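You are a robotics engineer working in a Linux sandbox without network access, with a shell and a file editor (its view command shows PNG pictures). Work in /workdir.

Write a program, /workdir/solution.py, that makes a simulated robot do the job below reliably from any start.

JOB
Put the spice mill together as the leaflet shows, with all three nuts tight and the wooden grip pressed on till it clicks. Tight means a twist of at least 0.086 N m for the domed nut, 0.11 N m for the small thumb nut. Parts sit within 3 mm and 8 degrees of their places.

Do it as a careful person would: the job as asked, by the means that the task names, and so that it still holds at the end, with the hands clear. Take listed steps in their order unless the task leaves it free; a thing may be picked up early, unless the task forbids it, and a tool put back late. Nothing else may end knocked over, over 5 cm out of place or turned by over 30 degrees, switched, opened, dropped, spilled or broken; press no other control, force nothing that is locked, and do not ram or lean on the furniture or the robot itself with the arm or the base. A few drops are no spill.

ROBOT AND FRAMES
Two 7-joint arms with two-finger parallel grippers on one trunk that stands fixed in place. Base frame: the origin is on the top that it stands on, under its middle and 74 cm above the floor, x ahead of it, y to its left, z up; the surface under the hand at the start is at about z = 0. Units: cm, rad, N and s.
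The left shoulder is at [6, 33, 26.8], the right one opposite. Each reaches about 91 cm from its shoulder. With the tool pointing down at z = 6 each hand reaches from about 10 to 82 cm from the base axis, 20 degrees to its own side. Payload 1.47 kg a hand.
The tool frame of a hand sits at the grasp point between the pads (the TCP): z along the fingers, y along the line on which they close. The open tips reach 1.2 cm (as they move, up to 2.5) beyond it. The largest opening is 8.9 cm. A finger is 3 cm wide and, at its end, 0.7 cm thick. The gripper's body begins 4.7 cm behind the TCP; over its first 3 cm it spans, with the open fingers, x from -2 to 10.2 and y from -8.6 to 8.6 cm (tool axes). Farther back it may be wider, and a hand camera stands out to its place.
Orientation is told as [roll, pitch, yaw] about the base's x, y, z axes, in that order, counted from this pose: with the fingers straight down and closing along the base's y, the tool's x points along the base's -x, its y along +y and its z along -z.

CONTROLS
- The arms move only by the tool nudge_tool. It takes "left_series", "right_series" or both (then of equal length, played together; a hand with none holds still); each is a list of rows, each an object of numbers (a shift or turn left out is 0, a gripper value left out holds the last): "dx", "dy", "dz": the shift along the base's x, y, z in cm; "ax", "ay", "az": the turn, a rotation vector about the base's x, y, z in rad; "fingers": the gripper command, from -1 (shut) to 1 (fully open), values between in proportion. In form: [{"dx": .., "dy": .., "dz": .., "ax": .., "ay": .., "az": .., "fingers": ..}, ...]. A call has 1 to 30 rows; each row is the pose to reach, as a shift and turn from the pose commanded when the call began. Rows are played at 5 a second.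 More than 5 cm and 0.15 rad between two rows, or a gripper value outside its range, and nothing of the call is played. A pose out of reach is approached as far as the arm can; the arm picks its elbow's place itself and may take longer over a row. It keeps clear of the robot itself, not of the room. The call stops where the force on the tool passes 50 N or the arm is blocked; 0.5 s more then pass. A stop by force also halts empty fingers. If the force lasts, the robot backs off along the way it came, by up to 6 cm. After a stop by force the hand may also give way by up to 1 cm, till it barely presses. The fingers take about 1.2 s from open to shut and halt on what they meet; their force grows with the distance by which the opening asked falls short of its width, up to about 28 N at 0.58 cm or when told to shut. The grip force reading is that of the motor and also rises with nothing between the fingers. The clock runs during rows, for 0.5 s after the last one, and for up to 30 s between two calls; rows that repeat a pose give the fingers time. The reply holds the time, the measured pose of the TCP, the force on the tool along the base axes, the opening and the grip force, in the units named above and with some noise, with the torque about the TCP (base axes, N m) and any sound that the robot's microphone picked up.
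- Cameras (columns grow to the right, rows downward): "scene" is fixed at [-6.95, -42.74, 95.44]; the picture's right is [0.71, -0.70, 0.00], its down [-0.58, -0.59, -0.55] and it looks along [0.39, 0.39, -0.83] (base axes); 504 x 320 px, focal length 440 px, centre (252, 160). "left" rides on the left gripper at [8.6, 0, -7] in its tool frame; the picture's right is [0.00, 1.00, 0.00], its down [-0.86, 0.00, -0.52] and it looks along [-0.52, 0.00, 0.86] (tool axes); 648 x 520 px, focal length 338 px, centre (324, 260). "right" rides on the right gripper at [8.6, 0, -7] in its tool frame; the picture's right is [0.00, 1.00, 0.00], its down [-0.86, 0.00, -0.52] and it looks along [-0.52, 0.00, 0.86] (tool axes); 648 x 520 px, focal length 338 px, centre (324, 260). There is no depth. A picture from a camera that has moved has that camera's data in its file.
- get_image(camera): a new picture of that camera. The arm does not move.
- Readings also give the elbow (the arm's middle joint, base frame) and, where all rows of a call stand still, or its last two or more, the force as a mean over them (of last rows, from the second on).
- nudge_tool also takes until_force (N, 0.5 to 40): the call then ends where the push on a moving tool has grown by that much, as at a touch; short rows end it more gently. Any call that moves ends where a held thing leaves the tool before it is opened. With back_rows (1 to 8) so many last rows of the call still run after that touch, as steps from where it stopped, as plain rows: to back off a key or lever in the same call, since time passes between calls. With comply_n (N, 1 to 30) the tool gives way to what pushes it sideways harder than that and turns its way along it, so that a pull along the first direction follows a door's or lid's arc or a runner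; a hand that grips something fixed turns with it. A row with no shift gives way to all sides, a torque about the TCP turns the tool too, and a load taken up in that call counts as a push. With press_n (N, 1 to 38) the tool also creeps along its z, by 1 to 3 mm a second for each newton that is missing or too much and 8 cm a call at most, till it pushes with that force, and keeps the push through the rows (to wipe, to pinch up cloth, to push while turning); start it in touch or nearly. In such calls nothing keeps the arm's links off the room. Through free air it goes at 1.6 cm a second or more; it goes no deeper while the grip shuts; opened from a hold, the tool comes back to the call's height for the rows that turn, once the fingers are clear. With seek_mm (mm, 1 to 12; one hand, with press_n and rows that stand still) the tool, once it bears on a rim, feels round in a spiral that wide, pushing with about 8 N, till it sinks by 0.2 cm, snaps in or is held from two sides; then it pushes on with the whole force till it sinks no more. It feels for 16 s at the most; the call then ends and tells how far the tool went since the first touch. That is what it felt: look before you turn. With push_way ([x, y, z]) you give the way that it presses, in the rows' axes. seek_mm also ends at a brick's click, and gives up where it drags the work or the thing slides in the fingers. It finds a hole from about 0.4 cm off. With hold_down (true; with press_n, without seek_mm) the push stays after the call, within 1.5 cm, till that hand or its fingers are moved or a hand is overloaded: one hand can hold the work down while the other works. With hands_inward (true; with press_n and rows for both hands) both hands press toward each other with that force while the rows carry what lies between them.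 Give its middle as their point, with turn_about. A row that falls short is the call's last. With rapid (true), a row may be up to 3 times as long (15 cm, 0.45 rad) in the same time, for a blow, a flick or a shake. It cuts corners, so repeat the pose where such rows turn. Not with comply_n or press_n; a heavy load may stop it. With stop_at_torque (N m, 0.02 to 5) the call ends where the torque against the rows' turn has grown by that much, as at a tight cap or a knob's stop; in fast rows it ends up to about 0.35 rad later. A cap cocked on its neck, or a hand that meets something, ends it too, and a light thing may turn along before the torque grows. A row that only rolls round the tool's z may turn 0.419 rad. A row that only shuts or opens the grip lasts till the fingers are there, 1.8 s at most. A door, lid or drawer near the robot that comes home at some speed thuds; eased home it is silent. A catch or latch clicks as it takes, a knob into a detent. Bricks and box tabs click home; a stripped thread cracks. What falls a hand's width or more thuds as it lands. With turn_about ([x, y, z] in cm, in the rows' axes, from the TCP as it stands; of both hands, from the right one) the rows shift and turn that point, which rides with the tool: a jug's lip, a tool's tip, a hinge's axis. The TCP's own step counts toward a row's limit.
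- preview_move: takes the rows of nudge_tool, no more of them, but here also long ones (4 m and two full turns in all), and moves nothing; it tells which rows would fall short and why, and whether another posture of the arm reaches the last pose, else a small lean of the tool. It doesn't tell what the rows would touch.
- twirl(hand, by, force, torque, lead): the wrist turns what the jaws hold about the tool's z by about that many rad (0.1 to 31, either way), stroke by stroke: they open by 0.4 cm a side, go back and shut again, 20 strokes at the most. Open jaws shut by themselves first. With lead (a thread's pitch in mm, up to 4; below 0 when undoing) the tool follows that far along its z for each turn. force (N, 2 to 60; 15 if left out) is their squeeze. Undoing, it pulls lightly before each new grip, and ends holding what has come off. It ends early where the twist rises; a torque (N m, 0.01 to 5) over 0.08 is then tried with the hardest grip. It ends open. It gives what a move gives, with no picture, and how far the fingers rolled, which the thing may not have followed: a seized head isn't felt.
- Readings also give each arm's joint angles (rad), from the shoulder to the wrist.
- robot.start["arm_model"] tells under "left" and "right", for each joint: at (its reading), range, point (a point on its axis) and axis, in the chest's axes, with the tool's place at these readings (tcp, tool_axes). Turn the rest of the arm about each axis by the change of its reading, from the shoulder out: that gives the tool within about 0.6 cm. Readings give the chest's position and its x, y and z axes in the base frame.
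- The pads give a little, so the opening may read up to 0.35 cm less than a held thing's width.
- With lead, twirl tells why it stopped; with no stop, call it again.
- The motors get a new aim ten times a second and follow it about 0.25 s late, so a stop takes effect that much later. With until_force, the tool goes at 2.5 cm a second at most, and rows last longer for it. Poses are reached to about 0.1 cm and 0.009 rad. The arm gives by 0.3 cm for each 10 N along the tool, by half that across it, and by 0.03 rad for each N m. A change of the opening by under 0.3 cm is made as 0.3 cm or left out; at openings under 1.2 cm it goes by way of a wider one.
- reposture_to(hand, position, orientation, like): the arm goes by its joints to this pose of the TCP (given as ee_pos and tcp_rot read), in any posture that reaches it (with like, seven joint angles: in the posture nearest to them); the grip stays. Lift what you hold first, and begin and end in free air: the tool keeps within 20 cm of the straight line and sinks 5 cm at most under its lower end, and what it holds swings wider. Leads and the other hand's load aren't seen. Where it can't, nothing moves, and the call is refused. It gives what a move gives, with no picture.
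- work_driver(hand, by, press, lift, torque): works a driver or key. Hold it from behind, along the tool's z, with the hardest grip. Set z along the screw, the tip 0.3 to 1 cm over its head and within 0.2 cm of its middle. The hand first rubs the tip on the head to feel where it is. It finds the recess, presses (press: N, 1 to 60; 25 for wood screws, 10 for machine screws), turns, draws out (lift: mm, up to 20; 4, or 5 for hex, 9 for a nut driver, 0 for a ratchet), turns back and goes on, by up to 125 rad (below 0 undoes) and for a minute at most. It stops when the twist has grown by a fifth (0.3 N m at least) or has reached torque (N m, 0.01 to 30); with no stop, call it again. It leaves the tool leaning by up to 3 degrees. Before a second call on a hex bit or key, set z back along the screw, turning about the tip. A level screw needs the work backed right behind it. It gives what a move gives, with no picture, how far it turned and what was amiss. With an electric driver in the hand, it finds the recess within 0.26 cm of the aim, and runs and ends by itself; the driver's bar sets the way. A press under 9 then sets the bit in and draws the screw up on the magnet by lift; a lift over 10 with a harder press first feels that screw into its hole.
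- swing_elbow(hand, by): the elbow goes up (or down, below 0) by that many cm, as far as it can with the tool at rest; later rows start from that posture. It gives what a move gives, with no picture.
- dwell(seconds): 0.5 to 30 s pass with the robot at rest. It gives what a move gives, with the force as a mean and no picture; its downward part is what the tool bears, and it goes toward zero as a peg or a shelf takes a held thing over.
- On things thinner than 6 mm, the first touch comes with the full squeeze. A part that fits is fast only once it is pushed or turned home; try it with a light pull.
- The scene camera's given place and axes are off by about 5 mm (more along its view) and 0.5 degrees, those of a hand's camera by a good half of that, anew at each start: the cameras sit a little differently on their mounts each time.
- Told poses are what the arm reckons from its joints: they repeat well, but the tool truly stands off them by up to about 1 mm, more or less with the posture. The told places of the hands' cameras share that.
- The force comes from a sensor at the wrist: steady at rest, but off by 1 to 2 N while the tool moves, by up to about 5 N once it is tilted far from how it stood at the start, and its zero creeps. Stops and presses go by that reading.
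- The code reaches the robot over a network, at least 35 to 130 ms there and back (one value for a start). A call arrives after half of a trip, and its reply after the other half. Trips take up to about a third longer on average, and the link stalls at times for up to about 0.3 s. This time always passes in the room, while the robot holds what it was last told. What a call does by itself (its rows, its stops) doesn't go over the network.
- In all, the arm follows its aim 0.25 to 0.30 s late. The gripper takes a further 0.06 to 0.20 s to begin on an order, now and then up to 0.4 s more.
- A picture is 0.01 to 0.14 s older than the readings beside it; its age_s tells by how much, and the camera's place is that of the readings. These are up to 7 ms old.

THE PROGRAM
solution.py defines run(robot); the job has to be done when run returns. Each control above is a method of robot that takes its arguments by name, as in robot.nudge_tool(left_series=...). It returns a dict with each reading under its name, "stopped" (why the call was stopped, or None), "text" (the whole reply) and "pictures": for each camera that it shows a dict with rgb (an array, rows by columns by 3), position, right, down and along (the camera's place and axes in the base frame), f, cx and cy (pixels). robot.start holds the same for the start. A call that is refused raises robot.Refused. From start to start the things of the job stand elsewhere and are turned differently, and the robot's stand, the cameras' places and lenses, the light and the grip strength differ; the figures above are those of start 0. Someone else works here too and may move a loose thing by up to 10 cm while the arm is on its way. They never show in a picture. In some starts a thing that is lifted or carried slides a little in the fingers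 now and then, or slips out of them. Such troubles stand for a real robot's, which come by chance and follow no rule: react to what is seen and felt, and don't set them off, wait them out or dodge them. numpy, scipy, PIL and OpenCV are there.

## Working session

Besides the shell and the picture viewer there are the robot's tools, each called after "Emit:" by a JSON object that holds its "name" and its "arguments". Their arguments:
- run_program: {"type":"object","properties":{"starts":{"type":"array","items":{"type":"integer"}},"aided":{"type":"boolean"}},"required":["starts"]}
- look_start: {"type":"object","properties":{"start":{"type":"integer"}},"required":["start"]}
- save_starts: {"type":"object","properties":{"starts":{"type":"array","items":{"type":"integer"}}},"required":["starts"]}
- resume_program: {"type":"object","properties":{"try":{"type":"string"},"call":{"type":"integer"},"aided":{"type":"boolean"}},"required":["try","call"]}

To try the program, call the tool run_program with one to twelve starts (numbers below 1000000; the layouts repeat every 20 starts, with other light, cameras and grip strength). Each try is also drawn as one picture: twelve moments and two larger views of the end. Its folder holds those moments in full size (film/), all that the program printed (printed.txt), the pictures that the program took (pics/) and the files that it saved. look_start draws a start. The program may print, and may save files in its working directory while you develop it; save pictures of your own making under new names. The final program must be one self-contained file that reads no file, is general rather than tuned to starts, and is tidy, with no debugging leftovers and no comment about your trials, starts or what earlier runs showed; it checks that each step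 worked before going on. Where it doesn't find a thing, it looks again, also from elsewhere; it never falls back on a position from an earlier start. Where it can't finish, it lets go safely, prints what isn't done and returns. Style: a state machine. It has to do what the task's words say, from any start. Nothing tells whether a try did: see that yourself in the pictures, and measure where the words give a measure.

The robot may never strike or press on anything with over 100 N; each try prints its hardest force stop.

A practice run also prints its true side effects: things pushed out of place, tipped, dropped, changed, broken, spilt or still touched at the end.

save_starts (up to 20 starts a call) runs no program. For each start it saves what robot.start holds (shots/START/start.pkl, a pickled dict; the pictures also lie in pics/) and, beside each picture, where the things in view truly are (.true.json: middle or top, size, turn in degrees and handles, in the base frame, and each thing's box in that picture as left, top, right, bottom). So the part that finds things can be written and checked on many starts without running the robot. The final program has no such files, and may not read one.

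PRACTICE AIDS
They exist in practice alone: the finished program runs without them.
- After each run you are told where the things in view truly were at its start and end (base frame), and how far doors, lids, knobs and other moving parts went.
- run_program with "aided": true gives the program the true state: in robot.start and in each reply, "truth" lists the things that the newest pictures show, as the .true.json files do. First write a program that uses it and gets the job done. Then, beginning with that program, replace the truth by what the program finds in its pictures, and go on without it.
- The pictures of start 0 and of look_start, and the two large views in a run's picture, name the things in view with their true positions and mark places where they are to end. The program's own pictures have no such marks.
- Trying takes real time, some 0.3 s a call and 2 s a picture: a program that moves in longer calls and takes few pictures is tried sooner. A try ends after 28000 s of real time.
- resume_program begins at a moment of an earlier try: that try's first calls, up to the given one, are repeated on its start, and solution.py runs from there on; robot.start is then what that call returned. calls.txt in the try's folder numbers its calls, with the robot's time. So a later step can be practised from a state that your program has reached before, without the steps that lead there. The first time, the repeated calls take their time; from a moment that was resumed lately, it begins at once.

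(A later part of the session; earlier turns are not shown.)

```bash
cd /workdir; cat src/80_plans.py
```

```text
# ---------------------------------------------------------------- the leaflet's steps, and how to hold the parts for them

@dataclass(frozen=True)
class Step:
    name: str
    seat: tuple  # the part's place on its base
    guide: str  # what it is lined up with
    stages: tuple  # the heights over its seat at which it is lined up
    yaws: tuple = ()  # how it may be turned on its base; for a nut, how the hand may be turned
    drop: float = 0.0  # how far it may slide into its seat after it is let go
    lean: float = 0.55  # how far the hand may lean
    sweep: float = 0.0  # the stroke with which a nut is screwed on
    torque: float = 0.0
    base: str = "box"


QUARTER = np.pi / 2
STEPS = [
    Step("drawer", (-2.1, 0, 1.2), "box", (0,), yaws=(0,), lean=0.3),
    Step("spindle", (0, 0, 4.9), "box", (3.2,), yaws=tuple(circle(4)), lean=0.8),
    Step("cone", (0, 0, BOX_TOP), "spindle", (11.6,), drop=1.1, lean=0.8),
    Step("ring", (0, 0, BOX_TOP), "spindle", (11.6, 2.6), yaws=tuple(circle(2)), lean=0.8),
    Step("hopper", (0, 0, 8), "spindle", (7.7, 2.1), yaws=tuple(circle(2)), lean=0),
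    Step("left thumb nut", (0, STUD_Y, 8.5), "box", (1.6,), yaws=(-QUARTER, QUARTER), lean=0, sweep=2.04, torque=0.16),
    Step("right thumb nut", (0, -STUD_Y, 8.5), "box", (1.6,), yaws=(QUARTER, -QUARTER), lean=0, sweep=2.04, torque=0.16),
    Step("cover", (0, 0, 12.4), "spindle", (6.4,)),
    Step("collar", (0, 0, 15), "spindle", (3.8,), drop=0.3, lean=0.8),
    Step("crank", (0, 0, 16), "spindle", (2.8,), yaws=(-QUARTER,), drop=0.2, lean=0.8),
    Step("washer", (0, 0, 17), "spindle", (1.8,), drop=0.35),
    Step("domed nut", (0, 0, 17.3), "spindle", (1.5,), yaws=(1.3, 1.3 + QUARTER), lean=0, sweep=2.04, torque=0.15),
    Step("grip", (PIN_X, 0, 0.4), "crank", (2.6,), lean=1.1, base="crank"),
]
# Where the drawer is, from its seat: before the box, with its end on the plinth, just inside, and when it is let go.
DRAWER_OUT, DRAWER_ON_PLINTH, DRAWER_ENTERED, DRAWER_LET_GO = np.array([(-10.4, 0, 0.5), (-9.62, 0, 0.03), (-8.2, 0, 0.05), (-3.6, 0, 0.1)])
EASY = 1.6  # a plan that costs less than this is good enough

# How a part may be tipped when it is put down.
UPRIGHT, LYING, UPSIDE_DOWN = (0,), (QUARTER, -QUARTER), (np.pi,)
ANYHOW = UPRIGHT + LYING + UPSIDE_DOWN


@dataclass(frozen=True)
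class Band:
    """A strip at which a part can be pinched, from so many sides."""
    width: float
    bottom: float
    top: float
    sides: tuple = tuple(circle(24))
    x: float = 0.0
    cost: float = 0.0


ACROSS = (0, np.pi)
BANDS = {
    "drawer": [Band(5.6, 1.0, 2.8, ACROSS, -2.4), Band(5.6, 1.0, 2.8, ACROSS, 1), Band(5.6, 1.0, 2.8, ACROSS, 3.8, 0.5)],
    "spindle": [Band(1.2, 9.2, 11.2), Band(1.2, 5.5, 7.5, cost=0.5)],
    "cone": [Band(3.1, 0, 0.8)],
    "ring": [Band(4.8, 0.8, 2)],
    "hopper": [Band(7.8, 4.25, 5)],
    "thumb nut": [Band(2.16, 1.1, 2), Band(1.2, 0, 0.95, cost=0.3)],
    "cover": [Band(2.36, 1.55, 2.6)],
    "collar": [Band(2.6, 0, 1)],
    "crank": [Band(2.2, 0, 1, ACROSS), Band(2.2, 0.55, 1, (QUARTER, -QUARTER), cost=0.8)]
             + [Band(1.6, 0, 0.52, ACROSS, x, 1.5) for x in (3, 4.7, 6.4)],
    "washer": [Band(2.3, 0, 0.3)],
    "domed nut": [Band(2.56, 0, 1.05)],
    "grip": [Band(2.56, 1.18, 2.6)],
}


@dataclass(frozen=True)
class Pinch:
    """The band's middle lies `aside` from the pads' middle and `depth` behind the tips."""
    band: Band
    lean: float
    aside: float
    depth: float
    cost: float

    def pose(self, spin, thing):
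        R = thing.R @ tool_axes(spin, self.lean)
        middle = thing.at([self.band.x, 0, (self.band.bottom + self.band.top) / 2])
        return middle - R @ [self.aside, 0, tip_reach(self.band.width) - self.depth], R


@lru_cache(None)
def pinches(band, lean):
    """The places on the pads for a band at this lean, the surest first."""
    length, found = band.top - band.bottom, []
    line = np.outer(np.linspace(-0.5, 0.5, 21) * length, tool_axes(0, lean)[2])
    for aside, depth in product((0, *both(0.4), *both(0.7), *both(1)), (-0.25, -0.15, -0.05, 0.05, 0.15, 0.25, 0.4, 0.6, 0.9, 1.3)):
        bite = length * np.mean((np.abs(aside + line[:, 0]) < 1.4) & (depth - line[:, 2] > 0.15 * abs(np.sin(lean))))
        if bite >= min(0.27, 0.7 * length):
            cost = band.cost + 1.3 * max(1 - bite / min(length, 0.9), 0) + 0.25 * abs(aside) + 0.1 * abs(depth - 0.6)
            found.append(Pinch(band, lean, aside, depth, cost))
    return sorted(found, key=lambda pinch: pinch.cost)


@lru_cache(None)
def suits(kind, pinch, spin):
    """Whether the gripper touches the part at the band alone."""
    part, width = Thing(SHAPES[kind], np.eye(3), np.zeros(3)), pinch.band.width
    p, R = pinch.pose(spin, part)
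    P = part.dots(1500)
    return (Blocks(finger_blocks(width + 0.12), R, p).distance(P).min() > 0
            and Blocks(finger_blocks(width + 1), R, p).distance(P).min() > 0.12
            and Blocks(palm_blocks(width), R, p).distance(P).min() > 0.5)


def way_out(R):
    """The most upward direction in which open fingers can leave a part."""
    return unit(UP - R[2, 1] * R[:, 1])


@dataclass
class Goal:
    cost: float
    thing: Thing  # a seat is given in its base's frame
    q: np.ndarray
    drop: float = 0.0


@dataclass
class Plan:
    cost: float
    hand: Hand
    pinch: Pinch
    spin: float
    opening: float
    q: np.ndarray
    goal: Goal
    to_seat: bool
    troubles: int = 0


class Planner:
    """Chooses the hand and the grasp that take a part to its seat, or else to a place from where it can be taken there."""

    def __init__(self, rig, step, failed):
        self.rig, self.bench, self.step, self.kind, self.failed = rig, rig.bench, step, KIND[step.name], failed
        self.ground, self.shape = self.bench.ground(step.name), SHAPES[self.kind]
        self.postures, self.goals, self.prospects = {}, {}, {}

    def plan(self):
        part = self.bench.things[self.step.name]
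        direct, usual = self.search(part), LYING if self.kind == "grip" else UPRIGHT
        if direct:
            plans = [direct, direct.cost > 2.5 and self.search(part, usual)]
            return min(filter(None, plans), key=lambda plan: plan.cost + 0.6 * (not plan.to_seat))
        return next(filter(None, (self.search(part, tips) for tips in (usual, LYING, UPSIDE_DOWN, ANYHOW))), None)

    def prospect(self, thing):
        """What it would cost to take the part on from this place on the table."""
        key = *np.round(thing.middle), *np.round(thing.R[:, 2] if self.kind in ROUND else thing.R.ravel(), 1)
        if key not in self.prospects:
            if tilt(thing.R) > 2:
                plan = self.search(thing, LYING, np.inf)
            else:
                plan = self.search(thing, (), EASY) or tilt(thing.R) > 1 and self.search(thing, UPRIGHT, 2 * EASY)
            self.prospects[key] = plan.cost / (2 - plan.to_seat) if plan else np.inf
        return self.prospects[key]

    def posture(self, hand, p, R, sweep=0.0):
        key = hand.side, sweep, *np.round(p / 4), *np.round(R, 2).ravel()
        if key not in self.postures:
            q = hand.reach(p, R, self.ground, hand.other.blocks(hand.other.home_q), sweep)
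            can_lift = q is not None and hand.chain.inverse(np.array([*p[:2], max(p[2], 35)]), R, q) is not None
            self.postures[key] = q if can_lift else None
        return self.postures[key]

    def room(self, p, R, width):
        """How much room the fingers have to their sides at a grasp, or 0."""
        fingers = np.r_[finger_dots(width), finger_dots(min(width + 0.7, WIDEST))] @ R.T + p
        if fingers[:, 2].min() < 0.05 or self.ground.gap(fingers, 0.2) < 0.05 or self.ground.gap(palm_dots(width + 1) @ R.T + p, 0.9) < 0.6:
            return 0
        fingers = np.vstack([fingers + way_out(R) * rise for rise in (0, 1.5, 3.5)])
        return max((room for room in (0.2, 0.5, 0.9) if self.ground.gap(fingers, room) >= 0.05), default=0)

    def search(self, part, tips=(), enough=0.0):
        """The best plan that takes the part to its seat, or with tips to the table, where it is put down in one of these ways."""
        if self.step.sweep and not tips and tilt(part.R) > 0.01:
            return None
        turns, best = [], None
        for band in BANDS[self.kind]:
            for spin, lean in product(band.sides, np.arange(-16, 17) * np.pi / 16):
                R = part.R @ tool_axes(spin, lean)
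                wanted = any(np.cos(tip + lean) > 0.45 for tip in tips) if tips else abs(lean) <= self.step.lean
                if wanted and R[2, 2] < -0.45 and abs(R[2, 1]) < 0.7:
                    retried = sum(distance(p, part.middle) < 3 and angle_between(R, old) < 0.35 for p, old, _ in self.failed)
                    turns.append((1.5 * (1 + R[2, 2]) + 0.8 * abs(R[2, 1]) + 0.15 * abs(lean) + retried, band, spin, lean))
        for turn_cost, band, spin, lean in sorted(turns, key=lambda entry: entry[0]):
            for pinch in pinches(band, lean):
                cost = turn_cost + pinch.cost
                if best and (best.cost < enough or cost > best.cost - 0.1):
                    break
                if not suits(self.kind, pinch, 0 if self.kind in ROUND else spin):
                    continue
                p, R = pinch.pose(spin, part)
                room = self.room(p, R, band.width)
                for hand in self.rig.hands if room else ():
                    q = self.posture(hand, p, R)
                    if q is None:
                        continue
                    total = cost + {0.2: 1.0, 0.5: 0.3, 0.9: 0}[room] + hand.strain(p, q) + 0.3 * sum(old is hand for *_, old in self.failed)
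                    if not best or total < best.cost:
                        goal = self.table_goal(hand, pinch, spin, tips) if tips else self.seat_goal(hand, pinch, spin)
                        if goal and (not best or total + goal.cost < best.cost):
                            opening = min(band.width + 0.7 + 1.5 * (room - 0.2), WIDEST)
                            best = Plan(total + goal.cost, hand, pinch, spin, opening, q, goal, not tips)
        return best

    def lift_needed(self, p, R, width):
        """By how much the opened gripper would cut into what stands there."""
        width = min(width + 0.6, WIDEST)
        return max(0.04 - self.ground.gap(finger_dots(width) @ R.T + p, 0.2), 0.2 - self.ground.gap(palm_dots(width) @ R.T + p, 0.5), 0)

    def seat_goal(self, hand, pinch, spin):
        step, base = self.step, self.bench.things[self.step.base]
        if step.sweep and (pinch.aside or pinch.band.cost) or step.name == "domed nut" and hand.side != "left":
            return None
        seat = step.seat + DRAWER_LET_GO * (step.name == "drawer")
        ways, options = step.yaws or circle(12), []
        for rank, way in enumerate(ways):
            thing = Thing(self.shape, about_z(way + step.sweep / 2 - spin * (self.kind in ROUND)), seat)
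            key = hand.side, pinch, way, spin * (self.kind not in ROUND)
            if key not in self.goals:
                p, R = pinch.pose(spin, thing.placed(base.R, base.t))
                drop = 0 if step.sweep else self.lift_needed(p, R, pinch.band.width)
                q = self.posture(hand, p + UP * step.stages[0] / 2, R, step.sweep) if drop <= step.drop else None
                self.goals[key] = drop, q
            drop, q = self.goals[key]
            if q is not None:
                options.append(Goal(0.5 * drop + hand.chain.strain(q) + 1.5 * rank * bool(step.sweep), thing, q, drop))
        return min(options, key=lambda goal: goal.cost, default=None)

    @cached_property
    def spots(self):
        """Free places on the table or on a board, the most roomy and central first."""
        P = np.stack(np.meshgrid(np.arange(17, 48), np.arange(-45, 46), [0.0]), -1).reshape(-1, 3)
        radius = round(self.shape.radius) + 1
        for board in self.bench.boards:
            P[(np.abs(board.own(P)[:, :2]) < board.shape.hi[:2] - radius).all(1), 2] = BOARD_TOP
        cost = 0.05 * np.linalg.norm(P - [26, 0, 0], axis=1) + 99 * (self.ground.height(P, radius) > P[:, 2] + 0.1)
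        for room, height in ((2, 0.1), (4, 1), (8, 5)):
            cost += self.ground.height(P, radius + room) > P[:, 2] + height
        for place, *_ in self.failed:
            cost += 2 * (np.linalg.norm(P - place, axis=1) < 6)
        spots = []
        for _ in range(5):
            spots += [P[cost.argmin()]] * bool(cost.min() < 99)
            cost[np.linalg.norm(P - P[cost.argmin()], axis=1) < 8] = 99
        return spots

    def table_goal(self, hand, pinch, spin, tips):
        tried = []
        for (rank, spot), tip in product(enumerate(self.spots), tips):
            if np.cos(tip + pinch.lean) < 0.45:
                continue
            options, most = [], 0.05 if self.kind == "thumb nut" and tip == 0 else 0.7
            for way in circle(8):
                key = hand.side, pinch, rank, tip, way, spin * (self.kind not in ROUND)
                if key not in self.goals:
                    thing = resting(self.shape, about_z(way) @ about_y(tip) @ about_z(-spin), 0).moved(spot)
                    p, R = pinch.pose(spin, thing)
                    drop = self.lift_needed(p, R, pinch.band.width)
                    q = self.posture(hand, p, R) if drop <= most else None
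                    self.goals[key] = None if q is None else (hand.strain(p, q) + 1.2 * drop, thing.t, q, drop)
                if self.goals[key]:
                    cost, t, q, drop = self.goals[key]
                    thing = Thing(self.shape, about_z(way) @ about_y(tip) @ about_z(-spin), t)
                    options.append(Goal(cost + 0.2 * rank + 0.3 * abs(tip + pinch.lean), thing, q, drop))
            for goal in sorted(options, key=lambda goal: goal.cost):
                prospect = 0 if tips is ANYHOW else self.prospect(goal.thing)
                goal.cost += 0.6 * prospect
                if prospect < EASY:
                    return goal
                tried += [goal] * bool(prospect < np.inf)
        return min(tried, key=lambda goal: goal.cost, default=None)
```

```bash
cd /workdir; cat src/90_job.py
```

```text
# ---------------------------------------------------------------- the job

class State(Enum):
    SURVEY = auto()
    SQUARE_BOX = auto()
    NEXT_PART = auto()
    FIND = auto()
    SEARCH = auto()
    CHOOSE = auto()
    GRASP = auto()
    SET_DOWN = auto()
    CARRY = auto()
    LINE_UP = auto()
    SLIDE_IN = auto()
    PUSH_HOME = auto()
    INSERT = auto()
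    START_THREAD = auto()
    SCREW = auto()
    PRESS_ON = auto()
    RELEASE = auto()
    CHECK = auto()
    RECOVER = auto()
    FINISH = auto()


# How often a state may be entered for one part.
LIMITS = {State.SURVEY: 3, State.SQUARE_BOX: 6, State.FIND: 24, State.SEARCH: 10, State.CARRY: 12, State.LINE_UP: 12,
          State.PUSH_HOME: 4, State.SCREW: 4, State.PRESS_ON: 4, State.RECOVER: 16}

# The left hand's places, yaws and leans for an overview of the table; the right hand's are their mirror images.
OVERVIEW = [((34, 3, 26), 0.1, 0.15), ((42, 37, 26), 1.3, 0.45), ((23, 56, 28), 1.9, 0.55),
            ((20, 16, 29), 1.5, 0.2), ((25, 24, 28), 3.1, 0.3), ((31, 17, 26), 4.5, 0.6)]


class Job:
    def __init__(self, robot):
        self.bench = Bench()
        self.rig, self.things = Rig(robot, self.bench), self.bench.things
        self.left, self.right = self.rig.hands
        self.step, self.plan, self.stage, self.views = None, None, 0, []
        self.visits, self.failed, self.last_place = Counter(), [], None
        self.threaded, self.clicked, self.free_force = False, False, 0.0

    @property
    def hand(self):
        return self.plan.hand

    @property
    def part(self):
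        return self.things[self.step.name]

    def run(self, state=State.SURVEY):
        while state is not State.FINISH:
            self.visits[state] += 1
            if self.visits[state] > LIMITS.get(state, np.inf) or self.rig.calls > MOST_CALLS:
                break
            try:
                state = getattr(self, state.name.lower())()
            except Trouble as trouble:
                print(f"{state.name}: {trouble}")
                state = State.RECOVER
        self.finish()

    # ------------------------------------------------------------ looking

    def look(self, marks, shape, count, spans, slants, views=()):
        """Adds pictures of some points from new sides, taken by the nearer hand if it can."""
        views, target = list(views), marks.mean(0)
        near = min(self.rig.hands, key=lambda hand: abs(hand.home[0][1] - target[1]) + 22 * hand.parked)
        for _ in range(count):
            for hand in (near, near.other):
                hand.other.park()
                pose = hand.vantage(marks, shape, [view.eye for view in views], spans, slants)
                if pose:
                    views.append(hand.picture_from(*pose))
                    break
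        if not views:
            raise Trouble("no place to look from")
        return views

    def overview(self, shift):
        views = []
        for hand in self.rig.hands:
            hand.other.park()
            own = []
            for (x, y, z), yaw, lean in OVERVIEW:
                p, R = np.array([x + shift, hand.sign * y, z + abs(shift)], float), tool_axes(hand.sign * yaw, lean)
                q = hand.reach(p, R, self.bench.ground(), hand.other.blocks())
                if q is not None:
                    own.append(hand.picture_from(p, R, q))
            hand.sight_in(own)
            views += own
        return views

    def survey(self):
        self.things.clear()
        views = self.overview(3 * (self.visits[State.SURVEY] - 1))
        if not self.bench.find_fixtures(views):
            return State.SURVEY
        self.bench.find_parts(Relief(views, *TABLE, 0.25))
        self.bench.measure_all(views)
        for view in views:
            (self.left if view.side == "left" else self.right).mount = view.mount
        return State.SQUARE_BOX

    def find(self):
        if self.step.name not in self.things:
            return State.SEARCH
        self.last_place, self.views = self.part.middle, []
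        for count in (2, 1):
            span = 19 + self.part.shape.radius
            self.views = self.look(self.part.dots(30), self.part.shape, count, (span, span + 5), (0.7, 0.5, 0.9), self.views)
            if not self.bench.locate(self.step.name, self.views):
                return State.SEARCH
            if tilt(self.part.R) < 0.03:
                break
        return State.CHOOSE

    def search(self):
        """Looks around the place where the part was last seen, and the next time all over the table."""
        name = self.step.name
        self.things.pop(name, None)
        if self.last_place is not None:
            middle, self.last_place = self.last_place * [1, 1, 0], None
            marks = middle + [(x, y, 1.5) for x, y in product((-9, -3, 3, 9), repeat=2)]
            views = self.look(marks, None, 4, (34, 39), (0.3, 0.45))
            self.bench.find_parts(Relief(views, middle[:2] - 24, middle[:2] + 24, 0.2))
        else:
            views, across = [], 3 * (self.visits[State.SEARCH] % 3)
            for board, corner in product(self.bench.boards, [(9, 8), (9, -8), (-11, -9), (-11, 9)]):
                marks = board.t + [(corner[0] + x, corner[1] + y, 1.5) for x, y in product((-4, 4), repeat=2)]
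                views = self.look(marks, None, 1, (31 + across, 38), (0.3, 0.45), views)
            self.bench.find_parts(Relief(views, *TABLE, 0.25))
            if name not in self.things:
                self.bench.mistaken.clear()
                self.bench.find_parts_anew(Relief(views + self.overview(across - 3), *TABLE, 0.25))
        return State.FIND

    # ------------------------------------------------------------ taking a part

    def square_box(self):
        """The drawer goes in from the front, so a box that faces away is turned by its seat ring."""
        box, ground = self.bench.box, self.bench.ground()
        angle = np.clip(-heading(box.R), -1.7, 1.7)
        if abs(angle) < 0.35:
            return State.NEXT_PART
        p = box.t + UP * (BOX_TOP + 0.15 + tip_reach(6.4))
        options = [(hand, R, hand.reach(p, R, ground, hand.other.blocks(hand.other.home_q), -1.15 * angle))
                   for hand in self.rig.hands for R in map(tool_axes, circle(12))]
        hand, R, q = min((option for option in options if option[2] is not None), key=lambda option: Chain.strain(option[2]))
        hand.other.park()
        hand.travel(p + 6 * UP, R, q)
        hand.grip(7.8)
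        if self.bench.follow_box([hand.picture()]) > 1:
            return State.SQUARE_BOX
        if hand.feel(p, 5, 0.3) > 0.3:
            raise Trouble("the fingers did not get round the seat ring")
        hand.grip(SHUT)
        shift = [0, np.clip(np.mean([board.t[1] for board in self.bench.boards]) - box.t[1], -3, 3), 0]
        hand.move(hand.p + shift + 0.1 * UP, step=0.5)
        hand.move(hand.p, about_z(1.1 * angle) @ R)
        hand.grip(7.8)
        hand.move(hand.p + 8 * UP)
        self.bench.move_box(box.moved(shift, about_z(angle)))
        self.bench.follow_box(self.look(self.bench.box.dots(30), box.shape, 2, (32, 37), (0.5, 0.3)))
        return State.SQUARE_BOX

    def next_part(self):
        remaining = [step for step in STEPS if step.name not in self.bench.fitted]
        if not remaining:
            return State.FINISH
        self.step, self.plan = remaining[0], None
        self.visits, self.failed, self.last_place, self.threaded = Counter(), [], None, False
        return State.FIND

    def choose(self):
        self.plan = Planner(self.rig, self.step, self.failed).plan()
        if not self.plan:
            raise Trouble(f"no way to grasp the {self.step.name}")
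        return State.GRASP

    def grasp(self):
        plan, hand, name, width = self.plan, self.hand, self.step.name, self.plan.pinch.band.width
        p, R = plan.pinch.pose(plan.spin, self.part)
        self.failed.append((self.part.middle, R, hand))
        above = way_out(R) * (self.part.skin[:, 2].max() - (p + tip_reach(width) * R[:, 2])[2] + 3.5)
        hand.other.park()
        hand.travel(p + above, R, plan.q)
        hand.grip(plan.opening)
        if not self.bench.confirm(name, hand.picture(), self.views):
            return State.FIND
        p, R = plan.pinch.pose(plan.spin, self.part)
        hand.move(p + above, R, 1.0)
        if hand.feel(p, 4, 0.25) > 0.25:
            raise Trouble(f"the fingers met something beside the {name}")
        hand.grip(SHUT)
        if not -0.45 < hand.width - width < 0.3:
            raise Trouble(f"the fingers did not close on the {name}")
        centred = hand.p + hand.R[:, 1] * ((p - hand.p) @ hand.R[:, 1])
        hand.load = Load(name, width, self.part.within(R, centred))
        if hand.feel(hand.p + 3.5 * UP, 12, 0.35) > 0.5:
            hand.feel(p, 2, 0.2)
            hand.let_go(plan.opening)
            raise Trouble(f"the {name} did not come up")
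        return State.CARRY if plan.to_seat else State.SET_DOWN

    def set_down(self):
        hand, goal = self.hand, self.plan.goal
        p, R = hand.pose_for(goal.thing)
        hand.other.park()
        hand.travel(p + 5 * UP, R, goal.q)
        hand.feel(p + UP * (goal.drop - 0.25), 2.5, 0.2)
        hand.let_go(min(hand.width + 1.2, WIDEST))
        hand.move(hand.p + 5 * UP)
        self.things[self.step.name] = goal.thing
        return State.FIND

    # ------------------------------------------------------------ putting it in

    def target(self, height=0.0, aside=(0, 0, 0)):
        """Where the part is wanted, at some height over its seat."""
        step, base = self.step, self.things[self.step.base]
        thing = Thing(self.part.shape, self.plan.goal.thing.R, np.add(step.seat, aside)).placed(base.R, base.t).moved(height * UP)
        if step.guide == "spindle":
            spindle = self.things["spindle"]
            thing.t[:2] = spindle.at([0, 0, min(thing.middle[2], SPINDLE_TOP) - spindle.t[2]])[:2]
            if step.name == "crank":
                thing.R = about_z(wrap(heading(spindle.R) - heading(thing.R), QUARTER)) @ thing.R
        return thing

    def staged(self):
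        return self.target(self.step.stages[self.stage], DRAWER_OUT * (self.step.name == "drawer"))

    def bring_helper(self, marks, poses=()):
        """Takes the other hand to where it sees these points, clear of the working arm in the given poses."""
        hand, helper = self.hand, self.hand.other
        postures = [hand.chain.inverse(p, R, hand.q, 0) for p, R in poses]
        obstacles = [blocks for q in postures if q is not None for blocks in hand.blocks(q)]
        helper.grip(SHUT)
        for _ in range(3):
            pose = helper.vantage(marks, self.part.shape, [hand.p + hand.R @ CAMERA_AT], (23, 27, 32), (1.05, 0.85, 1.25), obstacles)
            with suppress(Shortfall):
                return pose and helper.travel(*pose)

    def both_views(self):
        return [hand.picture() for hand in self.rig.hands if not hand.parked]

    def carry(self):
        hand, step, self.stage = self.hand, self.step, 0
        hand.other.park()
        staged = self.staged()
        p, R = hand.pose_for(staged)
        top = max(self.things[name].skin[:, 2].max() for name in ("box", *self.bench.fitted))
        hand.travel(p + UP * max(3, top + 2 - staged.t[2]), R, self.plan.goal.q)
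        seat, _ = hand.pose_for(self.target(0, DRAWER_LET_GO * (step.name == "drawer")))
        carried, self.things[step.name] = self.part, staged
        lower = staged.dots(60)
        lower = lower[lower[:, 2] < staged.t[2] + 2.5]
        marks = np.r_[lower, np.linspace(staged.t - 0.7 * UP, staged.t - 2 * UP, len(lower))] if step.name != "drawer" else lower
        self.bring_helper(marks, [(p, R), (seat, R), (seat, about_z(-step.sweep / 2) @ R), (seat, about_z(-step.sweep) @ R)])
        self.things[step.name] = carried
        views = self.both_views()
        if self.bench.follow_box(views) > 1.5:
            return State.CARRY
        self.measure(views)
        return State.LINE_UP

    def measure(self, views):
        """Measures the held part together with the mill, so that the cameras' errors cancel."""
        hand, load, kind = self.hand, self.hand.load, KIND[self.step.name]
        firm, loose = (grip_tie(hand.R[:, 1], self.part.R[:, 2], kind in ("hopper", "ring", "spindle"), free) for free in (False, True))
        slides = [(0, 0, 0), *product((-0.4, 0, 0.4), [0], (-0.4, 0.4, 0.8))]
        slid = best_of([refine(self.part.moved(hand.R @ slide), views, (3, 2, 1.5), firm) for slide in slides], views)
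        pivots = [turn(angle * hand.R[:, 1]) for angle in (0, *both(0.15), *both(0.3))]
        pivoted = best_of([refine(slid.moved(R=R), views, (4, 3, 2, 1.5), loose) for R in pivots], views)
        gain = support(pivoted, views)[0] - support(slid, views)[0]
        part, tie = (pivoted, loose) if gain > (0.12 if self.step.sweep else 0.04) else (slid, firm)
        part, = self.bench.measure_mill(views, [part], [tie])
        if support(part, views)[0] < 0.35:
            raise Trouble(f"the {load.name} is not seen in the hand")
        load.thing = (keyed(kind, part, views) if kind in KEYS else part).within(hand.R, hand.p)
        if self.step.name == "crank":
            self.things["spindle"] = keyed("spindle", self.things["spindle"], views)
        hand.read()

    def line_up(self):
        hand = self.hand
        p, R = hand.pose_for(self.staged())
        hand.move(np.array([*p[:2], hand.p[2]]), R, 1.0)
        if hand.feel(p, 3, 0.4) > 0.3:
            raise Trouble(f"the {self.step.name} touched too early")
        for _ in range(3):
            self.measure(self.both_views())
            staged = self.staged()
            miss = distance(self.part.t, staged.t) + 3 * angle_between(self.part.R, staged.R)
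            hand.move(*hand.pose_for(staged), 1.0)
            if miss < 0.25:
                break
        return State.SLIDE_IN if self.step.name == "drawer" else State.INSERT

    def slide_in(self):
        hand, out = self.hand, self.hand.p
        aside = [(0, 0, 0), (0, 0, -0.15), (0, 0.17, -0.05), (0, -0.17, -0.05), (0, 0, 0.12)][(self.visits[State.SLIDE_IN] - 1) % 5]
        plinth, entered, inside = (hand.pose_for(self.target(0, place + aside))[0]
                                   for place in (DRAWER_ON_PLINTH, DRAWER_ENTERED, DRAWER_LET_GO))
        hand.feel(np.array([*plinth[:2], out[2]]), 3, 0.15)
        hand.feel(plinth, 3, 0.1)
        if hand.feel(entered, 3.5, 0.15) > 0.5 or hand.feel(inside, 7, 0.2) > 1.8:
            hand.move(np.array([*out[:2], hand.p[2]]), step=1.0)
            hand.move(out, step=1.0)
            return State.LINE_UP
        hand.let_go(hand.width + 1.2)
        hand.move(hand.p + 4 * UP)
        return State.PUSH_HOME

    def push_home(self):
        """Pushes the drawer in by its knob; where the fingers come to a stop tells whether it is home."""
        hand, seat = self.hand, self.target()
        knob = np.array([-7.0, 0, 1.0 + tip_reach(0)])
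        before = self.part.at(knob - [0.9, 0, 0])
        hand.move(np.array([*before[:2], hand.p[2]]), seat.R @ tool_axes(self.plan.spin))
        hand.grip(SHUT)
        hand.feel(before, 3, 0.3)
        hand.feel(seat.at(knob + [0.7, 0, 0]), 2 + 2 * self.visits[State.PUSH_HOME], 0.15)
        stop = hand.p
        hand.move(hand.p - seat.R[:, 0])
        hand.move(hand.p + 11 * UP)
        self.bench.follow_box(self.both_views())
        seat = self.target()
        short = knob[0] - seat.own(stop)[0]
        self.things["drawer"] = seat.moved(-max(short, 0) * seat.R[:, 0])
        if short < -0.45:
            return State.SEARCH
        return State.PUSH_HOME if short > 0.22 else self.done()

    def stir(self, radius, angle, force):
        """Moves the part about under a light push, so that it finds its hole."""
        hand, part = self.hand, self.part
        phases = [*circle(10)[1:], 0]
        poses = [hand.pose_for(Thing(part.shape, about_z(angle * np.sin(a)) @ part.R,
                                     part.t + radius * np.array([np.cos(2 * a), np.sin(2 * a), 0]) * (a > 0))) for a in phases]
        hand.play(poses, press_n=force, push_way=[0, 0, -1])

    def insert(self):
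        hand, step, self.free_force = self.hand, self.step, self.hand.force[2]
        last = self.stage + 1 == len(step.stages)
        height = (self.plan.goal.drop or -0.15) if last else step.stages[self.stage + 1]
        p, start = hand.pose_for(self.target(height))[0], hand.p
        allowed = 0.2 - min(height, 0) + (1.1 if step.sweep else 0.15 if step.name == "grip" else 0)
        force = float(np.clip(3 + self.free_force, 1.5, 8))
        for radius, angle in ((0.07, 0.05), (0.14, 0.1), (0.22, 0.16), (0.1, 0.2), (0, 0)):
            if hand.p[2] - p[2] < 0.05 or hand.feel(p) < allowed:
                if not last:
                    self.stage += 1
                    return State.LINE_UP
                return State.START_THREAD if step.sweep else State.PRESS_ON if step.name == "grip" else State.RELEASE
            if radius:
                self.stir(radius, angle * (KIND[step.name] not in ROUND), force)
                p[:2] = hand.p[:2]
        hand.move(np.array([*hand.p[:2], start[2]]), step=1.0)
        return State.LINE_UP

    def release(self):
        hand = self.hand
        if self.step.name == "crank":
            hand.move(*hand.pose_for(Thing(self.part.shape, self.bench.box.R @ self.plan.goal.thing.R, self.part.t)))
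        hand.let_go(min(hand.width + 0.8, WIDEST))
        hand.feel(hand.p + 2.5 * UP, 5, 0.4)
        hand.grip(min(hand.width + 2, WIDEST))
        hand.move(hand.p + 3 * UP)
        return State.CHECK

    # ------------------------------------------------------------ nuts and grip

    def cage_crank(self):
        """The other hand's fingers stand on both sides of the crank, so that it cannot swing."""
        helper, crank, box = self.hand.other, self.things["crank"], self.bench.box

        def pose(way):
            R = tool_axes(way + np.pi, -1.0)
            return box.t + about_z(way) @ [8.3, 0, 15.3] - tip_reach(2.2) * R[:, 2], R

        p, R = pose(heading(crank.R))
        q = helper.reach(p - 11 * R[:, 2], R, self.bench.ground(), self.hand.blocks())
        if q is None:
            raise Trouble("no way to hold the crank")
        helper.travel(p - 11 * R[:, 2], R, q)
        helper.grip(6)
        if helper.feel(p, 4, 0.4) > 0.5:
            raise Trouble("the fingers did not get round the crank")
        helper.grip(2.2)
        helper.move(*pose(heading(box.R) - QUARTER + 0.06), 0.5)

    def uncage_crank(self):
        helper = self.hand.other
        helper.grip(5)
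        helper.move(helper.p - 11 * helper.R[:, 2])
        self.things["crank"] = Thing(SHAPES["crank"], self.bench.box.R @ about_z(-QUARTER), self.things["crank"].t)

    def start_thread(self):
        """Turns the nut under a light push, then tries with a light pull whether it has found its thread."""
        hand, step, nut = self.hand, self.step, self.part
        poses = [hand.pose_for(Thing(nut.shape, about_z(-a) @ nut.R, nut.t)) for a in np.linspace(0, step.sweep, 19)[1:]]
        hand.play(poses, press_n=4, push_way=[0, 0, -1])
        nut = self.part
        for _ in range(5):
            hand.play([(hand.p + 0.17 * UP, hand.R)] * 3)
            if hand.force[2] < self.free_force - 1.5:
                hand.load, self.threaded, self.things[step.name] = None, True, nut
                return State.SCREW
        hand.move(hand.p + 0.6 * UP)
        return State.LINE_UP

    def screw(self):
        hand, step, nut, opening = self.hand, self.step, self.part, self.plan.pinch.band.width + 0.7
        first = heading(self.bench.box.R @ self.plan.goal.thing.R) + self.plan.spin
        centre = self.plan.pinch.pose(self.plan.spin, Thing(nut.shape, np.eye(3), nut.t))[0]
        lowest = centre[2] - (nut.t[2] - step.seat[2])
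        if distance(hand.p, centre) > 1:
            hand.travel(centre + 5 * UP, tool_axes(first), self.plan.goal.q)
            hand.grip(opening + 0.8)
            hand.feel(centre, 4, 0.25)
        if step.name == "domed nut":
            self.cage_crank()
        heights = np.maximum(centre[2] - np.arange(36) * PITCH * step.sweep / (2 * np.pi), lowest)
        tight = any(hand.stroke(height, first, step.sweep, opening) and self.tighten(first - step.sweep) for height in heights)
        hand.grip(opening + 0.2)
        hand.move(hand.p + 5 * UP)
        if step.name == "domed nut":
            self.uncage_crank()
        self.things[step.name] = self.target()
        return State.CHECK if tight else State.SCREW

    def tighten(self, last):
        """Turns on in small steps, as far as the stroke allows, until the wrist feels the twist that is asked."""
        hand = self.hand
        for _ in range(8):
            if hand.width > self.plan.pinch.band.width + 0.2 or wrap(heading(hand.R @ DOWN) - last) < -0.1:
                break
            hand.play([(hand.p, about_z(-a) @ hand.R) for a in (0.03, 0.06, 0.06, 0.06)])
            if hand.torque[2] > self.step.torque:
                return True
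        return False

    def press_on(self):
        hand, self.rig.heard = self.hand, ""
        if not hand.load:
            top = self.part.at([0, 0, 3.5]) + tip_reach(0) * UP
            R = tool_axes(heading(hand.R @ DOWN))
            hand.move(top + 4 * UP, R)
            hand.grip(SHUT)
            hand.feel(top - 0.5 * UP, 3, 0.2)
        for force in (10, 16, 22) if hand.load else (14, 22, 28, 34, 40):
            hand.feel(hand.p - (0.4 + 0.04 * force) * UP, force, 0.1)
            if "snap" in self.rig.heard or "click" in self.rig.heard:
                self.clicked = True
                break
        if hand.load:
            return State.RELEASE
        hand.move(hand.p + 5 * UP)
        return State.CHECK

    # ------------------------------------------------------------ checking and ending

    def check(self):
        step, kind = self.step, KIND[self.step.name]
        if step.sweep:
            self.bring_helper(self.part.dots(40))
        self.views = views = self.both_views()
        self.bench.follow_box(views)
        self.bench.measure_mill(views)
        seat = self.target()
        if step.name == "crank":
            seat.R = self.bench.box.R @ self.plan.goal.thing.R
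        tie = SWINGING if step.name == "crank" else STANDING
        seated = self.bench.swung(seat, views) if step.name == "crank" else refine(seat, views, (3, 2, 1.5), tie)
        raised = best_of([refine(seat.moved(s * UP), views, (3, 2, 1.5), tie) for s in (0.5, 0.9, 1.3, 1.8, 2.4, 3)], views)
        self.hand.other.park()
        if raised.t[2] > seat.t[2] + 0.45 and support(raised, views)[0] > max(support(seated, views)[0] + 0.08, 0.45):
            self.things[step.name] = raised
            return State.SCREW if step.sweep else State.CHOOSE
        if support(seated, views)[0] < 0.35:
            self.threaded = False
            return State.SEARCH
        self.things[step.name] = seated if kind in ("spindle", "crank") else seat
        return State.PRESS_ON if step.name == "grip" and not self.clicked else self.done()

    def done(self):
        self.bench.fitted.append(self.step.name)
        return State.NEXT_PART

    def replan(self, to_seat):
        """Looks for another way for the held part: to its seat, or else to the table."""
        plan, planner = self.plan, Planner(self.rig, self.step, [])
        seat = to_seat and planner.seat_goal(plan.hand, plan.pinch, plan.spin)
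        goal = seat or planner.table_goal(plan.hand, plan.pinch, plan.spin, UPRIGHT) or planner.table_goal(plan.hand, plan.pinch, plan.spin, ANYHOW)
        if goal:
            plan.goal, plan.to_seat = goal, bool(seat)

    def recover(self):
        if self.plan and self.hand.load:
            self.plan.troubles += 1
            self.replan(self.plan.to_seat and self.plan.troubles < 3)
            return State.CARRY if self.plan.to_seat else State.SET_DOWN
        for hand in self.rig.hands:
            if not hand.parked:
                hand.grip(min(hand.width + 0.8, WIDEST))
                hand.feel(hand.p + 5 * way_out(hand.R), 8, 0.5)
        if not self.step:
            return State.SQUARE_BOX if "box" in self.things else State.SURVEY
        return State.SCREW if self.threaded else State.FIND

    def finish(self):
        for hand in self.rig.hands:
            with suppress(Trouble):
                if hand.load:
                    self.replan(False)
                    if not self.plan.to_seat:
                        self.set_down()
            with suppress(Trouble):
                hand.park()
        undone = [step.name for step in STEPS if step.name not in self.bench.fitted]
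        print(f"Not done: {', '.join(undone)}." if undone else "The spice mill is put together.")


def run(robot):
    Job(robot).run()
```

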